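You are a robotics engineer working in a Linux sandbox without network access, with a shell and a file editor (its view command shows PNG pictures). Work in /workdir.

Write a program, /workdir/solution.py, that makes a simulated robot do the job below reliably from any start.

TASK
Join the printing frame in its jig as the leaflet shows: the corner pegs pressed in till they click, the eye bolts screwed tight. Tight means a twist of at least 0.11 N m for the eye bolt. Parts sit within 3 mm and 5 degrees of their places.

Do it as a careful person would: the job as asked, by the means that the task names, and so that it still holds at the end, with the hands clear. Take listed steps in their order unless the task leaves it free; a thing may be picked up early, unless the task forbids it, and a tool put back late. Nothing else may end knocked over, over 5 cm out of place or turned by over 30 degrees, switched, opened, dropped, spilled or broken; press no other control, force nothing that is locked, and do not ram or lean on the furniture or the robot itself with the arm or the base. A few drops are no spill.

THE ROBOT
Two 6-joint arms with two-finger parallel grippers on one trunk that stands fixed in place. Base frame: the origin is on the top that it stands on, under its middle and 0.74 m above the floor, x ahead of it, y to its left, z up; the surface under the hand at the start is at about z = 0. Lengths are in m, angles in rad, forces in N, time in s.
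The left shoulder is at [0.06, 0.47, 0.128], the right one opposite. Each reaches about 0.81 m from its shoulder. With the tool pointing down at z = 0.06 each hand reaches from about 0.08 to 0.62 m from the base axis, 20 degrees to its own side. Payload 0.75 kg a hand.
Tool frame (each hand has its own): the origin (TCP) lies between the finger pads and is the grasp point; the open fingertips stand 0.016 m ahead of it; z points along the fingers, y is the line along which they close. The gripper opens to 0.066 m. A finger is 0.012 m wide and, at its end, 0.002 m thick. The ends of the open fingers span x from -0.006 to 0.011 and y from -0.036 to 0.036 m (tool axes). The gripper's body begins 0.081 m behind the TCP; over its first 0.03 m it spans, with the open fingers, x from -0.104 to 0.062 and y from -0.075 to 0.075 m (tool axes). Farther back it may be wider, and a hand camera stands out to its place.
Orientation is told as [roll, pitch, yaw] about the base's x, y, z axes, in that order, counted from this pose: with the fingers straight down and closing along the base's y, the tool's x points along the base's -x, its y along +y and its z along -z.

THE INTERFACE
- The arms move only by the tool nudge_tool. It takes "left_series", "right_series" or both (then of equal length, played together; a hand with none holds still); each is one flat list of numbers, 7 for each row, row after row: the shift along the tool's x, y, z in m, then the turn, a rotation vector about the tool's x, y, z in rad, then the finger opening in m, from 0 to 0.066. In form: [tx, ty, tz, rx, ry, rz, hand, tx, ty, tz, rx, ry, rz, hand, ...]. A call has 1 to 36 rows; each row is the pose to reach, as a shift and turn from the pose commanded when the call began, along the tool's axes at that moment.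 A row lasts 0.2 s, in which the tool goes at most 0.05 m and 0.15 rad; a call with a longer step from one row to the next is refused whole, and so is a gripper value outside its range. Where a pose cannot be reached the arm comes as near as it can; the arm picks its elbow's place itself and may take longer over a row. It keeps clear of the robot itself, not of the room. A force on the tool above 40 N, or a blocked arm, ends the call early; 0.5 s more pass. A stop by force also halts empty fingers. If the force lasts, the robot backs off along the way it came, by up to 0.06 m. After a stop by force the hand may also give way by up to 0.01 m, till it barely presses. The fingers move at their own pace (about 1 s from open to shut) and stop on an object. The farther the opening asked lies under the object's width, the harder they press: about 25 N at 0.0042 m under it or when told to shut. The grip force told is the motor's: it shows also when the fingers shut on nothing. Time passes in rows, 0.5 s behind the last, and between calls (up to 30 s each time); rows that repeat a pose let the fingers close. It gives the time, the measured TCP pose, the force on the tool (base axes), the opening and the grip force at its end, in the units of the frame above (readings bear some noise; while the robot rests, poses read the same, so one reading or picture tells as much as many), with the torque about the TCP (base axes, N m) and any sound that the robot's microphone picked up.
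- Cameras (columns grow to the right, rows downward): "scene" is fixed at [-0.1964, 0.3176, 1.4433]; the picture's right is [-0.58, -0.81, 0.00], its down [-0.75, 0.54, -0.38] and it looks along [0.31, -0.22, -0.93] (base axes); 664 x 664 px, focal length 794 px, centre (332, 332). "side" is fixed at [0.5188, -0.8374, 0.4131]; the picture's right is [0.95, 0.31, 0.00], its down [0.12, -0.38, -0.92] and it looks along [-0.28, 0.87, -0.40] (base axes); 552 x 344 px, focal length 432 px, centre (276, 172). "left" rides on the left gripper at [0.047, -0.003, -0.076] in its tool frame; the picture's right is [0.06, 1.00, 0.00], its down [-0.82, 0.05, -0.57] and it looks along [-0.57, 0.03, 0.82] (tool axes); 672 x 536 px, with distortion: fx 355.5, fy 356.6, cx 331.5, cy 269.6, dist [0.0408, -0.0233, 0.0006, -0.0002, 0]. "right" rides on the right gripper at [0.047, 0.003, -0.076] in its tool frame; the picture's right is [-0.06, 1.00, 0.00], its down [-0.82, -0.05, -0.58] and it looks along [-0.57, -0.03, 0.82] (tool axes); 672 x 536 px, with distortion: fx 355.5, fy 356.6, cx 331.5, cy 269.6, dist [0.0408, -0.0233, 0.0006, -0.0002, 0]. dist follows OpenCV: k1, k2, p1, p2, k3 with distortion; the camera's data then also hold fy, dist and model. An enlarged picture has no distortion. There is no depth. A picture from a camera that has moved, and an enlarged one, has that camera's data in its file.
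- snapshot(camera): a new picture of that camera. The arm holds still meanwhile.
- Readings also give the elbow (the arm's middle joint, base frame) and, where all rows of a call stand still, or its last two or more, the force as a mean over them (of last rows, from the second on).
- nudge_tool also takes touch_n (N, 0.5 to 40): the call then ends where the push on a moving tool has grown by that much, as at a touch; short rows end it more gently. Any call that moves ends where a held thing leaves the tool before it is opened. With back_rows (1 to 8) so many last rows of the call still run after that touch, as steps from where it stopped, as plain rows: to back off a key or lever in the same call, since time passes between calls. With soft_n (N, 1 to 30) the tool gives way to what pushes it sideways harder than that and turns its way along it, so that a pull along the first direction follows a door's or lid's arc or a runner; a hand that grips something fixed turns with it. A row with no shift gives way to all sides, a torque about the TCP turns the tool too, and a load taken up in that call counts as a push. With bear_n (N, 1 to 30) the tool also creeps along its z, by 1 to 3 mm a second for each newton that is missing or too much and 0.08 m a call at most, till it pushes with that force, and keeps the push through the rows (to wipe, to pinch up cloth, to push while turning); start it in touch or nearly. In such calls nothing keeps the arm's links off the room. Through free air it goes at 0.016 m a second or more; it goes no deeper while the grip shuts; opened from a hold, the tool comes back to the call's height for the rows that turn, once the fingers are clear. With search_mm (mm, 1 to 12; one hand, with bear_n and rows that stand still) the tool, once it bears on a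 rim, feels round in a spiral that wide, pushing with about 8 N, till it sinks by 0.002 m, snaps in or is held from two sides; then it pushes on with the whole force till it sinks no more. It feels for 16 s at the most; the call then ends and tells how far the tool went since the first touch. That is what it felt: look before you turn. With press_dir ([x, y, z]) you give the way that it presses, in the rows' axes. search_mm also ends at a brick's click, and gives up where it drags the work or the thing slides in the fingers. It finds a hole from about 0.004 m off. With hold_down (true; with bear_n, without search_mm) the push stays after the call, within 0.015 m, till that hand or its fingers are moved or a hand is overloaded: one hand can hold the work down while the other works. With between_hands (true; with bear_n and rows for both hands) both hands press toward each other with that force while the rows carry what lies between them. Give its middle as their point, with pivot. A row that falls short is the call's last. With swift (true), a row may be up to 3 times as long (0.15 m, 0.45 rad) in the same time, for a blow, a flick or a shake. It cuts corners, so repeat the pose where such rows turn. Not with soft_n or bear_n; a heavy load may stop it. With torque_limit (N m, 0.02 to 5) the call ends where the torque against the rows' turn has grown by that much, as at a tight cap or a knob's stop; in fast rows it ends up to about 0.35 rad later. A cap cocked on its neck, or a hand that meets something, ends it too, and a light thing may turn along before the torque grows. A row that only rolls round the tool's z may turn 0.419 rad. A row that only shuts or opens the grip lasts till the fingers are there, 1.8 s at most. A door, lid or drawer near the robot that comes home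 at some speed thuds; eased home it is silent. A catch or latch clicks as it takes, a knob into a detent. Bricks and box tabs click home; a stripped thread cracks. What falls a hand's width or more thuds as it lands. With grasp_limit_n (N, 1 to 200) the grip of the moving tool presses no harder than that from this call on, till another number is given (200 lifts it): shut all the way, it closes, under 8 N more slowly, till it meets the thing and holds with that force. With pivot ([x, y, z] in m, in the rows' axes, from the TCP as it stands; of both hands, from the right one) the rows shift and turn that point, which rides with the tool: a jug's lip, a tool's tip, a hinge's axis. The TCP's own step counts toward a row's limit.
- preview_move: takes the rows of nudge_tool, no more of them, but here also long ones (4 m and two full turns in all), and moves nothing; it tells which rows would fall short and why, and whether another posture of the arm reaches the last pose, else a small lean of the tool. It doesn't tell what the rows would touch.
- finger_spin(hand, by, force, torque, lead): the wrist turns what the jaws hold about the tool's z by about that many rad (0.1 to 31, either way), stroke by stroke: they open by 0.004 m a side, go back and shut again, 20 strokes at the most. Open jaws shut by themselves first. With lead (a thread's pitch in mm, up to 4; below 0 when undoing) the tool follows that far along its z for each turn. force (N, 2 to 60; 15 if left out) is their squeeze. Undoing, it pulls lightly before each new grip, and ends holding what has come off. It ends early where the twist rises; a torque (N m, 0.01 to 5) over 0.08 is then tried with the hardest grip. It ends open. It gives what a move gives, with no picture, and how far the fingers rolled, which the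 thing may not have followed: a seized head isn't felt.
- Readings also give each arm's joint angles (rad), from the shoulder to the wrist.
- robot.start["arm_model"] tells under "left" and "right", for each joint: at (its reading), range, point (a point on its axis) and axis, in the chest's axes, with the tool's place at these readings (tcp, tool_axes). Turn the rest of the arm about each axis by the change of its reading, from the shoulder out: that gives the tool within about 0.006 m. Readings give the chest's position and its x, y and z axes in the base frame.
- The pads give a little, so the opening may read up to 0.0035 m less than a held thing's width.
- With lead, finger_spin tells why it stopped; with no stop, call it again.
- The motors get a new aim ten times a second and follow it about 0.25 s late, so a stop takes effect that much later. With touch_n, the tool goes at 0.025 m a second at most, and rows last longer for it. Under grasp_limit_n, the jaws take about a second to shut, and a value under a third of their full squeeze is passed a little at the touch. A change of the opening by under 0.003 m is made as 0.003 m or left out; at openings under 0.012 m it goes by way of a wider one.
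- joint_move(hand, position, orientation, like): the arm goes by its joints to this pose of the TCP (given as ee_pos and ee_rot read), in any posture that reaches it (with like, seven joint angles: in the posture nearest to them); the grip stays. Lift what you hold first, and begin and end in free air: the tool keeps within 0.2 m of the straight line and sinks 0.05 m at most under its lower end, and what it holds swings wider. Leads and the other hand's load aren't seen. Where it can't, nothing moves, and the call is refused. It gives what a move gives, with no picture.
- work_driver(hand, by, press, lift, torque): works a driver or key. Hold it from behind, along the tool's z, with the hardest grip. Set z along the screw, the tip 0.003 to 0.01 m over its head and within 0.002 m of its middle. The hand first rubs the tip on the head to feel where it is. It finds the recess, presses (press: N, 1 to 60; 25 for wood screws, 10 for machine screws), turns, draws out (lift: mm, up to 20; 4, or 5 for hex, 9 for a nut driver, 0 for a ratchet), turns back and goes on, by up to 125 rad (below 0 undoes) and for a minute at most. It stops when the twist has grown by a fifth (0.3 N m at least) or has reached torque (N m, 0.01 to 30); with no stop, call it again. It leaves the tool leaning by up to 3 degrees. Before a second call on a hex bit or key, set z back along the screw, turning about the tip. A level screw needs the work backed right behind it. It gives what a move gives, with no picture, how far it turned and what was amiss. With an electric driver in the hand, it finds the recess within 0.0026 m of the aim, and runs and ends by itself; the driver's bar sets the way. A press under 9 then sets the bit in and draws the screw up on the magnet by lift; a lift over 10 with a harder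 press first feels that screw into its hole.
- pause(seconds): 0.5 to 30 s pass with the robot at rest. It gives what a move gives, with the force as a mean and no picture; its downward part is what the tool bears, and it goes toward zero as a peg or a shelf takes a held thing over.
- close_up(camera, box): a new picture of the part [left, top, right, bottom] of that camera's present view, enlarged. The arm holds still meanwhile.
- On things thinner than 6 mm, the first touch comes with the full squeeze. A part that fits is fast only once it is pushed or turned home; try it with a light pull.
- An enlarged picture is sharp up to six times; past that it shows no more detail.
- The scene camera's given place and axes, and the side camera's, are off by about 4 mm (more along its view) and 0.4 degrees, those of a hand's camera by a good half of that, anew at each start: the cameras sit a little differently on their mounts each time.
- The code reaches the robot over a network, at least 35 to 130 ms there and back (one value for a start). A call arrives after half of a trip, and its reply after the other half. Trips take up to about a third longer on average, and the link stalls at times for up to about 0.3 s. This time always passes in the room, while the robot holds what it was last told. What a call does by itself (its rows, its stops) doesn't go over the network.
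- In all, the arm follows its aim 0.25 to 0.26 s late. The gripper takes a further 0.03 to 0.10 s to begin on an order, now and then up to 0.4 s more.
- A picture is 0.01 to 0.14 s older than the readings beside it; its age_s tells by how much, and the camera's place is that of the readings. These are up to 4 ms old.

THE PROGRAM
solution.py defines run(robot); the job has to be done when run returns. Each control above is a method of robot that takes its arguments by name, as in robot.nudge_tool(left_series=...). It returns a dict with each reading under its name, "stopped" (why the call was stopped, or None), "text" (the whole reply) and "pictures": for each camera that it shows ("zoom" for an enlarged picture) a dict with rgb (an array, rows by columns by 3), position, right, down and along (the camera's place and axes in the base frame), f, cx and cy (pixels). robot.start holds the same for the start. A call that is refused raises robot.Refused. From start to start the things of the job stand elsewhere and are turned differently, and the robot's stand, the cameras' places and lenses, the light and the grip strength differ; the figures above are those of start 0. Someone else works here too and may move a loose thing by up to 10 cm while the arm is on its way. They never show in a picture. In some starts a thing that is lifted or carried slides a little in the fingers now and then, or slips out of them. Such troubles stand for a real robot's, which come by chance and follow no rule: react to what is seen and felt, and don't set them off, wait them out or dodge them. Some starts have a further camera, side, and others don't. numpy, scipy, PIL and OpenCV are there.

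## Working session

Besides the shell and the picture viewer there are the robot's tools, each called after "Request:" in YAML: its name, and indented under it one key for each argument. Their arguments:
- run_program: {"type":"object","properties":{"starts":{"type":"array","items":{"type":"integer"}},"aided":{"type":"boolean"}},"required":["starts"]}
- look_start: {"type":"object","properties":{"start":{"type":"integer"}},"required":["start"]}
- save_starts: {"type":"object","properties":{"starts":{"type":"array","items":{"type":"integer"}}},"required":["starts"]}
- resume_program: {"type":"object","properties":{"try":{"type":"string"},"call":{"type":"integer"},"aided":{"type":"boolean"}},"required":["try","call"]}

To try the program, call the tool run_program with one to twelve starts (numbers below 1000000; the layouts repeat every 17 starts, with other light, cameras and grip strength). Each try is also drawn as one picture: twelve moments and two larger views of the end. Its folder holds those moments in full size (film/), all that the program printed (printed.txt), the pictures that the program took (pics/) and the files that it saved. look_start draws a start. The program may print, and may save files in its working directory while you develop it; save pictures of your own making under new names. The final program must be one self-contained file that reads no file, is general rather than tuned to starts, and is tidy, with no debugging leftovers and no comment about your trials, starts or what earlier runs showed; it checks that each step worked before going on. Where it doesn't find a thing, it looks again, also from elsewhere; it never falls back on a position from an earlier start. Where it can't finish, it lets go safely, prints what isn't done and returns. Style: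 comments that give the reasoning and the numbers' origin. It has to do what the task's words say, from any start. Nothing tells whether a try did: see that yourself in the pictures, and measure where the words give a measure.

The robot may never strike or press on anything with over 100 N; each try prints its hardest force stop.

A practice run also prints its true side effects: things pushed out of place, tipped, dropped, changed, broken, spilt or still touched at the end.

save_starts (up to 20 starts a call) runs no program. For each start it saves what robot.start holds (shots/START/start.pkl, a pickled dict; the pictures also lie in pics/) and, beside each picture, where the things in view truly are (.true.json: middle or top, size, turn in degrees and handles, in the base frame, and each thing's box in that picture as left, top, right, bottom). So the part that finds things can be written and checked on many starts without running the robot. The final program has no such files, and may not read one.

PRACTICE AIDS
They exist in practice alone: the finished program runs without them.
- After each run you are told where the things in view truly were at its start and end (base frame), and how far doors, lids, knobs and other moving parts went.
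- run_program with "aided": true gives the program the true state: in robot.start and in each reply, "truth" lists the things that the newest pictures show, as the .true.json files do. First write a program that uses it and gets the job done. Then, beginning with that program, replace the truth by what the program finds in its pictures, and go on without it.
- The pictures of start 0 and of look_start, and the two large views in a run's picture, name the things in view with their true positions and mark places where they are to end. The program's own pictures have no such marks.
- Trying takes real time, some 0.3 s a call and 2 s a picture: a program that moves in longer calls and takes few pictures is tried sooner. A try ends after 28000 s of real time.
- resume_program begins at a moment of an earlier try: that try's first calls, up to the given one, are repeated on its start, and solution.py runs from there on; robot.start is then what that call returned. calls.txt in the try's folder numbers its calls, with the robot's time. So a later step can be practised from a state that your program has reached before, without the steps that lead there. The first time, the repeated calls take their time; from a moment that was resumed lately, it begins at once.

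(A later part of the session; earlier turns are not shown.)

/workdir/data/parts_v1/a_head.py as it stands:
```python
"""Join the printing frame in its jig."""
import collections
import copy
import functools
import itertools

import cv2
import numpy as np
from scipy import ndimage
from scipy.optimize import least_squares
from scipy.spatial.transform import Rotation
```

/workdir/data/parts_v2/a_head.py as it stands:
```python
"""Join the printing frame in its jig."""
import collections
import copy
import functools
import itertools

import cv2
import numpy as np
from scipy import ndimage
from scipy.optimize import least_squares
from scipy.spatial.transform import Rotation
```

```bash
cd /workdir; ls; ls dev dev/parts 2>/dev/null; wc -l dev/parts/*; ls runs | tail -12; df -h /workdir | tail -1
```

```text
data
dev
pics
runs
shots
solution.py
start0
dev:
__pycache__
build.py
ck.py
ds.py
e2.py
e_tmp.py
ed.py
kin0.py
lg
lib.py
ll
mkset.py
mont.py
parts
pc.py
pv.py
py
sb
spy.py
surv0.py
t_b2.py
t_bolt.py
t_cache.py
t_close.py
t_dims.py
t_find.py
t_fing.py
t_fing2.py
t_glint.py
t_ins.py
t_joint.py
t_joint2.py
t_joint3.py
t_joint4.py
t_level.py
t_loc.py
t_map.py
t_mod.py
t_plan.py
t_set.py
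t_small.py
t_stiff.py
t_tmp.py
t_v.py
tools.py
vs.py
vt.py
x_bars.py
x_dith.py
x_id.py
x_job.py

dev/parts:
a_head.py
b_geom.py
c_vision.py
d_shapes.py
e_find.py
f_locate.py
g_room.py
h_arm.py
i_look.py
j_plan.py
k_handle.py
l_job.py
    13 dev/parts/a_head.py
   123 dev/parts/b_geom.py
   183 dev/parts/c_vision.py
   546 dev/parts/d_shapes.py
   175 dev/parts/e_find.py
    88 dev/parts/f_locate.py
   170 dev/parts/g_room.py
   314 dev/parts/h_arm.py
   113 dev/parts/i_look.py
   187 dev/parts/j_plan.py
   236 dev/parts/k_handle.py
   315 dev/parts/l_job.py
  2463 total
032_start16
032_start7
032_start8
032_start9
033_start0
033_start1
033_start10
033_start11
033_start13
033_start2
033_start3
033_start4
/dev/vda        252G   11G   72G  13% /
```

Request:
run_program:
  starts: [0,1,2,3]
  aided: true

```text
start 0: the program ran to its end; ended at 1232 s after 876 calls; force stops 0; side effects: none; picture: runs/034_start0/film.png
truly, at the start (base frame, m): pale long bar middle [0.223, 0.27, 0.012], turned 6.0 degrees; dark long bar middle [0.315, 0.394, 0.012], turned 0.0 degrees; short bar middle [0.297, -0.387, 0.012], turned -95.0 degrees; short bar middle [0.297, -0.127, 0.012], turned 55.0 degrees; corner peg middle [0.407, -0.278, 0.008], turned -36.0 degrees; corner peg middle [0.414, -0.03, 0.008], turned 23.0 degrees; corner peg middle [0.13, -0.183, 0.008], turned -117.0 degrees; corner peg middle [0.302, -0.218, 0.008], turned 6.0 degrees; eye bolt middle [0.325, 0.518, 0.007], turned -46.0 degrees; eye bolt middle [0.268, 0.337, 0.007], turned -46.0 degrees; peg holder middle [0.285, -0.27, 0.015], turned -90.0 degrees; frame leaflet middle [0.574, 0.197, 0.133], turned -84.0 degrees; eye bolt holder middle [0.251, 0.482, 0.012], turned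 -68.0 degrees
truly, at the end (base frame, m): pale long bar middle [0.21, 0.101, 0.024], turned 90.0 degrees; dark long bar middle [0.36, 0.099, 0.024], turned 89.0 degrees; short bar middle [0.284, -0.005, 0.024], turned 90.0 degrees; short bar middle [0.286, 0.205, 0.024], turned 90.0 degrees; corner peg middle [0.209, -0.004, 0.031], turned 159.0 degrees; corner peg middle [0.361, 0.204, 0.031], turned 158.0 degrees; corner peg middle [0.211, 0.206, 0.031], turned -81.0 degrees; corner peg middle [0.359, -0.006, 0.031], turned -172.0 degrees; eye bolt middle [0.359, 0.049, 0.046], turned 118.0 degrees; eye bolt middle [0.36, 0.149, 0.046], turned 89.0 degrees; eye bolt holder middle [0.25, 0.481, 0.012], turned -68.0 degrees; peg holder middle [0.282, -0.271, 0.015], turned -90.0 degrees; lid middle [0.62, -0.51, 0.081], turned -80.0 degrees; empty brown ink tub middle [0.62, -0.51, 0.041], turned -80.0 degrees; frame leaflet middle [0.574, 0.197, 0.133], turned -84.0 degrees
The frame is joined.
calls [876] cpu 77

start 1: the program ran to its end; ended at 333 s after 198 calls; force stops 0; side effects: none; picture: runs/034_start1/film.png
truly, at the start (base frame, m): pale long bar middle [0.227, 0.207, 0.012], turned 179.0 degrees; dark long bar middle [0.272, 0.298, 0.012], turned 6.0 degrees; short bar middle [0.365, -0.206, 0.012], turned -92.0 degrees; short bar middle [0.278, -0.273, 0.012], turned -99.0 degrees; corner peg middle [0.196, -0.148, 0.008], turned 42.0 degrees; corner peg middle [0.474, -0.381, 0.008], turned -36.0 degrees; corner peg middle [0.213, -0.109, 0.014], turned -178.0 degrees; corner peg middle [0.229, -0.16, 0.008], turned -108.0 degrees; eye bolt middle [0.291, -0.072, 0.019], turned 26.0 degrees; eye bolt middle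 [0.286, 0.446, 0.007], turned 160.0 degrees; peg holder middle [0.335, -0.37, 0.015], turned -90.0 degrees; frame leaflet middle [0.581, -0.008, 0.133], turned -89.0 degrees; eye bolt holder middle [0.335, 0.37, 0.012], turned -90.0 degrees; lid middle [0.67, -0.61, 0.081], turned -80.0 degrees
truly, at the end (base frame, m): pale long bar middle [0.276, 0.191, 0.012], turned 179.0 degrees; dark long bar middle [0.41, 0.0, 0.024], turned 90.0 degrees; short bar middle [0.365, -0.206, 0.012], turned -92.0 degrees; short bar middle [0.278, -0.273, 0.012], turned -99.0 degrees; corner peg middle [0.196, -0.148, 0.008], turned 42.0 degrees; corner peg middle [0.474, -0.381, 0.008], turned -36.0 degrees; corner peg middle [0.166, -0.105, 0.008], turned 132.0 degrees; corner peg middle [0.229, -0.16, 0.008], turned -108.0 degrees; eye bolt middle [0.181, -0.063, 0.007], turned 119.0 degrees; eye bolt middle [0.286, 0.446, 0.007], turned 160.0 degrees; eye bolt holder middle [0.335, 0.37, 0.012], turned -90.0 degrees; peg holder middle [0.335, -0.37, 0.015], turned -90.0 degrees; lid middle [0.67, -0.61, 0.081], turned -80.0 degrees; frame leaflet middle [0.581, -0.008, 0.133], turned -89.0 degrees; empty brown ink tub middle [0.67, -0.61, 0.041], turned -80.0 degrees
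Setback: a dark bar has slipped from the fingers.
END TypeError("can't multiply sequence by non-int of type 'numpy.bool'")
calls [198] cpu 80

start 2: the program ran to its end; ended at 142 s after 55 calls; force stops 0; side effects: none; picture: runs/034_start2/film.png
truly, at the start (base frame, m): pale long bar middle [0.234, 0.162, 0.012], turned 176.0 degrees; dark long bar middle [0.305, 0.246, 0.012], turned -2.0 degrees; short bar middle [0.143, -0.201, 0.012], turned -114.0 degrees; short bar middle [0.03, -0.316, 0.012], turned 77.0 degrees; corner peg middle [0.328, -0.288, 0.008], turned -31.0 degrees; corner peg middle [0.281, -0.463, 0.008], turned 77.0 degrees; corner peg middle [0.455, -0.375, 0.008], turned -99.0 degrees; corner peg middle [0.325, -0.471, 0.008], turned 143.0 degrees; eye bolt middle [0.393, 0.196, 0.007], turned -83.0 degrees; eye bolt middle [0.317, 0.097, 0.015], turned 153.0 degrees; frame leaflet middle [0.583, -0.116, 0.133], turned -87.0 degrees; peg holder middle [0.285, -0.42, 0.015], turned -90.0 degrees; eye bolt holder middle [0.285, 0.32, 0.012], turned -90.0 degrees
truly, at the end (base frame, m): pale long bar middle [0.234, 0.162, 0.012], turned 176.0 degrees; dark long bar middle [0.305, 0.246, 0.012], turned -2.0 degrees; short bar middle [0.143, -0.201, 0.012], turned -114.0 degrees; short bar middle [0.03, -0.316, 0.012], turned 77.0 degrees; corner peg middle [0.328, -0.288, 0.008], turned -31.0 degrees; corner peg middle [0.281, -0.463, 0.008], turned 77.0 degrees; corner peg middle [0.455, -0.375, 0.008], turned -99.0 degrees; corner peg middle [0.325, -0.471, 0.008], turned 143.0 degrees; eye bolt middle [0.393, 0.196, 0.007], turned -83.0 degrees; eye bolt middle [0.317, 0.097, 0.015], turned 153.0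 degrees; peg holder middle [0.285, -0.42, 0.015], turned -90.0 degrees; eye bolt holder middle [0.285, 0.32, 0.012], turned -90.0 degrees; frame leaflet middle [0.583, -0.116, 0.133], turned -87.0 degrees; lid middle [0.62, -0.66, 0.081], turned -80.0 degrees; empty brown ink tub middle [0.62, -0.66, 0.041], turned -80.0 degrees
END TypeError("can't multiply sequence by non-int of type 'numpy.bool'")
calls [55] cpu 48

start 3: the program ran to its end; ended at 1790 s after 1154 calls; force stops 0; side effects: none; picture: runs/034_start3/film.png
truly, at the start (base frame, m): pale long bar middle [0.318, 0.215, 0.012], turned -1.0 degrees; dark long bar middle [0.335, 0.292, 0.012], turned 11.0 degrees; short bar middle [0.101, -0.287, 0.012], turned 79.0 degrees; short bar middle [0.47, -0.274, 0.012], turned 81.0 degrees; corner peg middle [0.381, -0.179, 0.008], turned -150.0 degrees; corner peg middle [0.299, -0.182, 0.008], turned -80.0 degrees; corner peg middle [0.333, -0.433, 0.008], turned -125.0 degrees; corner peg middle [0.427, -0.464, 0.008], turned -17.0 degrees; eye bolt middle [0.279, 0.158, 0.009], turned 54.0 degrees; eye bolt middle [0.349, -0.026, 0.019], turned -2.0 degrees; frame leaflet middle [0.589, 0.02, 0.133], turned -91.0 degrees; peg holder middle [0.335, -0.37, 0.015], turned -90.0 degrees; eye bolt holder middle [0.335, 0.37, 0.012], turned -90.0 degrees
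truly, at the end (base frame, m): pale long bar middle [0.26, 0.0, 0.024], turned -90.0 degrees; dark long bar middle [0.41, 0.0, 0.024], turned -91.0 degrees; short bar middle [0.334, -0.105, 0.024], turned 90.0 degrees; short bar middle [0.336, 0.105, 0.024], turned -90.0 degrees; corner peg middle [0.411, 0.105, 0.031], turned -79.0 degrees; corner peg middle [0.26, 0.105, 0.031], turned -45.0 degrees; corner peg middle [0.409, -0.105, 0.031], turned 138.0 degrees; corner peg middle [0.259, -0.105, 0.031], turned 133.0 degrees; eye bolt middle [0.176, 0.071, 0.007], turned 110.0 degrees; eye bolt middle [0.41, 0.05, 0.046], turned -136.0 degrees; peg holder middle [0.335, -0.37, 0.015], turned -90.0 degrees; eye bolt holder middle [0.335, 0.37, 0.012], turned -90.0 degrees; frame leaflet middle [0.589, 0.02, 0.133], turned -91.0 degrees
Setback: the far left peg doesn't stand in its hole.
Setback: a peg has slipped from the fingers.
Setback: a bolt has slipped from the fingers.
Setback: the fingers missed a bolt.
Setback: the fingers missed a bolt.
Setback: a bolt has slipped from the fingers.
END TypeError("can't multiply sequence by non-int of type 'numpy.bool'")
calls [1154] cpu 281
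```

```bash
cd /workdir/dev; cat parts/a_head.py parts/b_geom.py parts/c_vision.py
```

```text
"""Join the printing frame in its jig."""
import collections
import contextlib
import copy
import functools
import itertools

import cv2
import numpy as np
from scipy import ndimage
from scipy.optimize import linprog
from scipy.spatial.transform import Rotation


# ---------------------------------------------------------------- poses and kinematics

X, Y, Z = np.eye(3)
DOWN = np.diag([-1.0, 1.0, -1.0])  # the tool's axes at roll = pitch = yaw = 0
inv, norm, rad = np.linalg.inv, np.linalg.norm, np.radians


def unit(v):
    return v / np.maximum(norm(v, axis=-1, keepdims=True), 1e-12)


def wrap(angle, period=2 * np.pi):
    return (angle + period / 2) % period - period / 2


def turn(vector):
    return cv2.Rodrigues(np.asarray(vector, float))[0]


def rotvec(R):
    return Rotation.from_matrix(R[:3, :3]).as_rotvec()


def pose(R=np.eye(3), p=(0, 0, 0)):
    T = np.eye(4)
    T[:3, :3], T[:3, 3] = R, p
    return T


def shift(p):
    return pose(p=p)


def flat(x, y, z, yaw):
    return pose(turn(Z * yaw), (x, y, z))


def heading(v):
    return np.arctan2(v[1], v[0])


def between(a, b):
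    return np.arctan2(norm(np.cross(a, b)), np.dot(a, b))


def swing(a, b):
    """The shortest turn that takes direction a to direction b."""
    return turn(unit(np.cross(a, b)) * between(a, b))


def carry(T, points):
    return np.asarray(points) @ T[:3, :3].T + T[:3, 3]


def nudged(T, step):
    """T shifted by step[:3] and turned about its own origin by step[3:], in the outer axes."""
    return pose(turn(step[3:]) @ T[:3, :3], T[:3, 3] + step[:3])


def gap(A, B):
    """The step for which nudged(A, step) is B."""
    return np.r_[B[:3, 3] - A[:3, 3], rotvec(B[:3, :3] @ A[:3, :3].T)]


class Chain:
    """One arm's kinematics: waist, shoulder, elbow, then a roll-pitch-roll wrist.

    Lengths and ranges come from robot.start["arm_model"]. Its third joint is a dummy, and the
    left arm counts its three rolling joints the other way round; here both arms count alike.
    """
    REAL = [0, 1, 3, 4, 5, 6]

    def __init__(self, model, chest):
        points = np.array(model["point"])[self.REAL] + chest
        mirror = np.sign(model["axis"][0][2])
        self.sign = np.array([mirror, 1, 1, mirror, 1, mirror])
        q = self.joints(model["at"])
        self.low, self.high = np.array(model["range"])[self.REAL].T
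        self.shoulder = points[1]
        self.upper = (turn(Z * q[0]) @ turn(Y * q[1])).T @ (points[2] - points[1]) * (1, 0, 1)
        self.fore = norm(points[4] - points[2])
        self.hand = norm(np.add(model["tcp"], chest) - points[4])

    def joints(self, reading):
        return np.array(reading)[self.REAL] * self.sign

    def frames(self, q):
        """The tool's pose, a point on each joint's axis, and the axes."""
        waist = turn(Z * q[0])
        elbow = self.shoulder + waist @ turn(Y * q[1]) @ self.upper
        fore = waist @ turn(Y * (q[1] + q[2] - np.pi / 2)) @ turn(X * q[3])
        wrist = elbow + fore[:, 0] * self.fore
        R = fore @ turn(Y * q[4]) @ turn(X * q[5]) @ turn(Y * np.pi / 2)
        points = np.array([self.shoulder, self.shoulder, elbow, wrist, wrist, wrist])
        axes = np.array([Z, waist[:, 1], waist[:, 1], fore[:, 0], fore[:, 1], R[:, 2]])
        return pose(R, wrist + R[:, 2] * self.hand), points, axes

    def tool(self, q):
        return self.frames(q)[0]

    def solve(self, T, near=None):
        """Joint angles for the tool pose T (elbow up), or None if it is too far away.

        With near, the wrist's angles are those next to it, even beyond a joint's range.
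        """
        wrist = T[:3, 3] - T[:3, 2] * self.hand - self.shoulder
        out, far, upper = np.hypot(*wrist[:2]), norm(wrist), norm(self.upper)
        cosine = (upper ** 2 + far ** 2 - self.fore ** 2) / (2 * upper * far)
        if abs(cosine) > 1:
            return None
        lean = np.arctan2(out, wrist[2]) - np.arccos(cosine)
        shoulder = lean - np.arctan2(self.upper[0], self.upper[2])
        pitch = np.arctan2(out - upper * np.sin(lean), wrist[2] - upper * np.cos(lean))
        fore = turn(Z * heading(wrist)) @ turn(Y * (pitch - np.pi / 2))
        M = fore.T @ T[:3, :3] @ turn(-Y * np.pi / 2)
        q = np.array([heading(wrist), shoulder, pitch - shoulder, np.arctan2(M[1, 0], -M[2, 0]),
                      np.arccos(np.clip(M[0, 0], -1, 1)), np.arctan2(M[0, 1], M[0, 2])])
        return q if near is None else near + wrap(q - near)

    def margin(self, q):
        return min((q - self.low).min(), (self.high - q).min())


# ---------------------------------------------------------------- pictures

def blur(image, sigma):
    return cv2.GaussianBlur(image, (0, 0), sigma)


def disc(radius):
    return cv2.getStructuringElement(cv2.MORPH_ELLIPSE, (2 * int(radius) + 1,) * 2)


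def grow(mask, radius):
    return cv2.dilate(mask.astype(np.uint8), disc(radius)) > 0


def shrink(mask, radius):
    return cv2.erode(mask.astype(np.uint8), disc(radius)) > 0


def median(image, seen, width):
    """A median filter over the seen pixels: the others become black and white in turn."""
    chequer = (np.indices(seen.shape).sum(0) % 2 * 255).T
    filled = np.where(seen.T, np.clip(image, 0, 255).T, chequer).T
    return cv2.medianBlur(np.ascontiguousarray(filled, np.uint8), int(width) | 1).astype(np.float32)


def opponents(colours):
    """Logarithms of brightness, of red over green and of yellow over blue."""
    r, g, b = np.moveaxis(np.log(colours + 8), -1, 0)
    return np.stack([(r + g + b) / 3, 1.5 * (r - g), (r + g) / 2 - b], -1)


def ground_grid(low, high, cell, z=0.0):
    """Points of a level plane; as a picture, its columns follow x and its rows y."""
    x, y = np.meshgrid(np.arange(low[0], high[0], cell, dtype=np.float32),
                       np.arange(low[1], high[1], cell, dtype=np.float32))
    return np.stack([x, y, np.full_like(x, z)], -1)


class View:
    """A pinhole picture and the pose of its camera. hidden marks pixels that the robot covers."""

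    def __init__(self, rgb, focal, centre, T):
        self.rgb, self.focal, self.centre, self.T = rgb, focal, np.asarray(centre, float), T
        self.hidden = np.zeros(rgb.shape[:2], np.uint8)

    @classmethod
    def of(cls, picture):
        # The given centre counts from the picture's corner, arrays from the first pixel's middle.
        f, centre = picture["f"], np.array([picture["cx"], picture["cy"]]) - 0.5
        axes = np.array([picture["right"], picture["down"], picture["along"]]).T
        T = pose(Rotation.from_matrix(axes).as_matrix(), picture["position"])
        view = cls(np.ascontiguousarray(picture["rgb"]), f, centre, T)
        if picture.get("dist") is not None:
            K = np.array([[f, 0, centre[0]], [0, f, centre[1]], [0, 0, 1]])
            lens = K.copy()
            lens[1, 1] = picture.get("fy", f)
            maps = cv2.initUndistortRectifyMap(lens, np.array(picture["dist"], float), None, K,
                                               view.hidden.shape[::-1], cv2.CV_32FC1)
            view.rgb = cv2.remap(view.rgb, *maps, cv2.INTER_CUBIC, borderMode=cv2.BORDER_REPLICATE)
            view.hidden = cv2.remap(view.hidden, *maps, cv2.INTER_NEAREST, borderValue=1)
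        return view

    @property
    def eye(self):
        return self.T[:3, 3]

    def project(self, points):
        local = (np.asarray(points) - self.eye) @ self.T[:3, :3]
        return local[..., :2] / np.maximum(local[..., 2:], 1e-3) * self.focal + self.centre

    def on_plane(self, pixels, z):
        xy = (np.asarray(pixels, float) - self.centre) / self.focal
        rays = xy @ self.T[:3, :2].T + self.T[:3, 2]
        return self.eye + rays * (z - self.eye[2]) / np.minimum(rays[..., 2:], -1e-3)

    def scale(self, point):
        """Pixels to the metre at that point."""
        return self.focal / max((point - self.eye) @ self.T[:3, 2], 0.02)

    def sample(self, pixels):
        """Colours at a 2-D array of pixel positions, and which of them are really seen."""
        pixels = np.clip(pixels, -9, 9999).astype(np.float32)
        colours = cv2.remap(self.rgb, pixels, None, cv2.INTER_LINEAR,
                            borderMode=cv2.BORDER_REPLICATE)
        hidden = cv2.remap(self.hidden, pixels, None, cv2.INTER_NEAREST, borderValue=1)
        return colours.astype(np.float32), hidden == 0

    def without(self, bodies, margin=0):
        view = copy.copy(self)
        view.hidden = self.hidden.copy()
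        view.hide(bodies, margin)
        return view

    def covered(self, bodies, margin):
        """A mask of what the bodies cover."""
        return View(self.rgb, self.focal, self.centre, self.T).without(bodies, margin).hidden > 0

    def softened(self, sigma):
        """A copy that may be sampled sparsely without aliasing."""
        view = copy.copy(self)
        if sigma > 0.6:
            view.rgb = blur(self.rgb, sigma)
        return view

    def look_at(self, points):
        return self.sample(self.project(points))

    def hide(self, bodies, margin=0):
        """Mark what convex bodies (each given by its corners) cover."""
        for corners in bodies:
            depth = (corners - self.eye) @ self.T[:3, 2] - 0.01
            front, back = depth > 0, depth <= 0
            if not front.any():
                continue
            # What lies behind the camera is cut off, 1 cm ahead of it.
            share = (depth[front, None] / (depth[front, None] - depth[back]))[..., None]
            cut = corners[front, None] * (1 - share) + corners[back] * share
            pixels = self.project(np.vstack([corners[front], cut.reshape(-1, 3)]))
            hull = cv2.convexHull(np.clip(pixels, -3e4, 3e4).round().astype(np.int32))
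            cv2.fillConvexPoly(self.hidden, hull, 1)
            if margin:
                cv2.polylines(self.hidden, [hull], True, 1, 2 * margin)


def plan_view(eye, low, high, cell):
    """A blank view from the same eye, looking straight down, to paste several pictures into."""
    size = np.ceil(np.subtract(high, low) / cell).astype(int)
    centre = ((eye[0] - low[0]) / cell, (high[1] - eye[1]) / cell)
    view = View(np.zeros((size[1], size[0], 3), np.uint8), eye[2] / cell, centre,
                pose(np.diag([1.0, -1.0, -1.0]), eye))
    view.hidden[:] = 1
    return view


def paste(plan, view):
    """Both share one eye, so a homography maps one on the other whatever the depth."""
    rows, columns = view.hidden.shape
    corners = np.float32([[0, 0], [columns, 0], [columns, rows], [0, rows]])
    H = cv2.getPerspectiveTransform(corners, np.float32(plan.project(view.on_plane(corners, 0))))
    size = plan.hidden.shape[::-1]
    seen = shrink(cv2.warpPerspective(1 - view.hidden, H, size, flags=cv2.INTER_NEAREST), 2)
    plan.rgb[seen] = cv2.warpPerspective(view.rgb, H, size, flags=cv2.INTER_CUBIC)[seen]
    plan.hidden[seen] = 0


def grain(colours, usable):
    """The fine pattern of a surface, free of exposure, colour cast and soft shadows.

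    Band-passed logarithms of brightness and of two colour ratios; tanh keeps a few hard edges
    from outvoting the faint streaks and paint spots.
    """
    weight = usable.astype(np.float32)
    channels = opponents(colours) * weight[..., None]
    fine, wide = (blur(channels, s) / (blur(weight, s)[..., None] + 1e-3) for s in (1.0, 5.0))
    return np.tanh((fine - wide) / 0.06) * weight[..., None]


def match_patches(first, second, usable, reach, half=18, stride=18):
    """Where patches of first lie in second: (row, column, shift, sharpness of the peak)."""
    found = []
    share = cv2.blur(usable.astype(np.float32), (2 * half + 1,) * 2)
    edge = half + reach
    for i in range(edge, len(first) - edge, stride):
        for j in range(edge, first.shape[1] - edge, stride):
            if share[i, j] < 0.65 or not usable[i, j]:
                continue
            score = cv2.matchTemplate(second[i - edge:i + edge + 1, j - edge:j + edge + 1],
                                      first[i - half:i + half + 1, j - half:j + half + 1],
                                      cv2.TM_CCORR_NORMED)
            _, best, _, (u, v) = cv2.minMaxLoc(score)
            if best < 0.4 or min(u, v) == 0 or max(u, v) == 2 * reach:
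                continue
            s = score[v - 1:v + 2, u - 1:u + 2].astype(float)
            cross = (s[0, 2] + s[2, 0] - s[0, 0] - s[2, 2]) / 4
            bend = np.array([[2 * best - s[1, 0] - s[1, 2], cross],
                             [cross, 2 * best - s[0, 1] - s[2, 1]]])
            if np.linalg.det(bend) > 1e-6:
                slope = np.array([s[1, 2] - s[1, 0], s[2, 1] - s[0, 1]]) / 2
                offset = np.array([u, v]) - reach + np.clip(np.linalg.solve(bend, slope), -1, 1)
                found.append((i, j, offset, np.linalg.cholesky(bend / (1.1 - best)).T))
    return found
```

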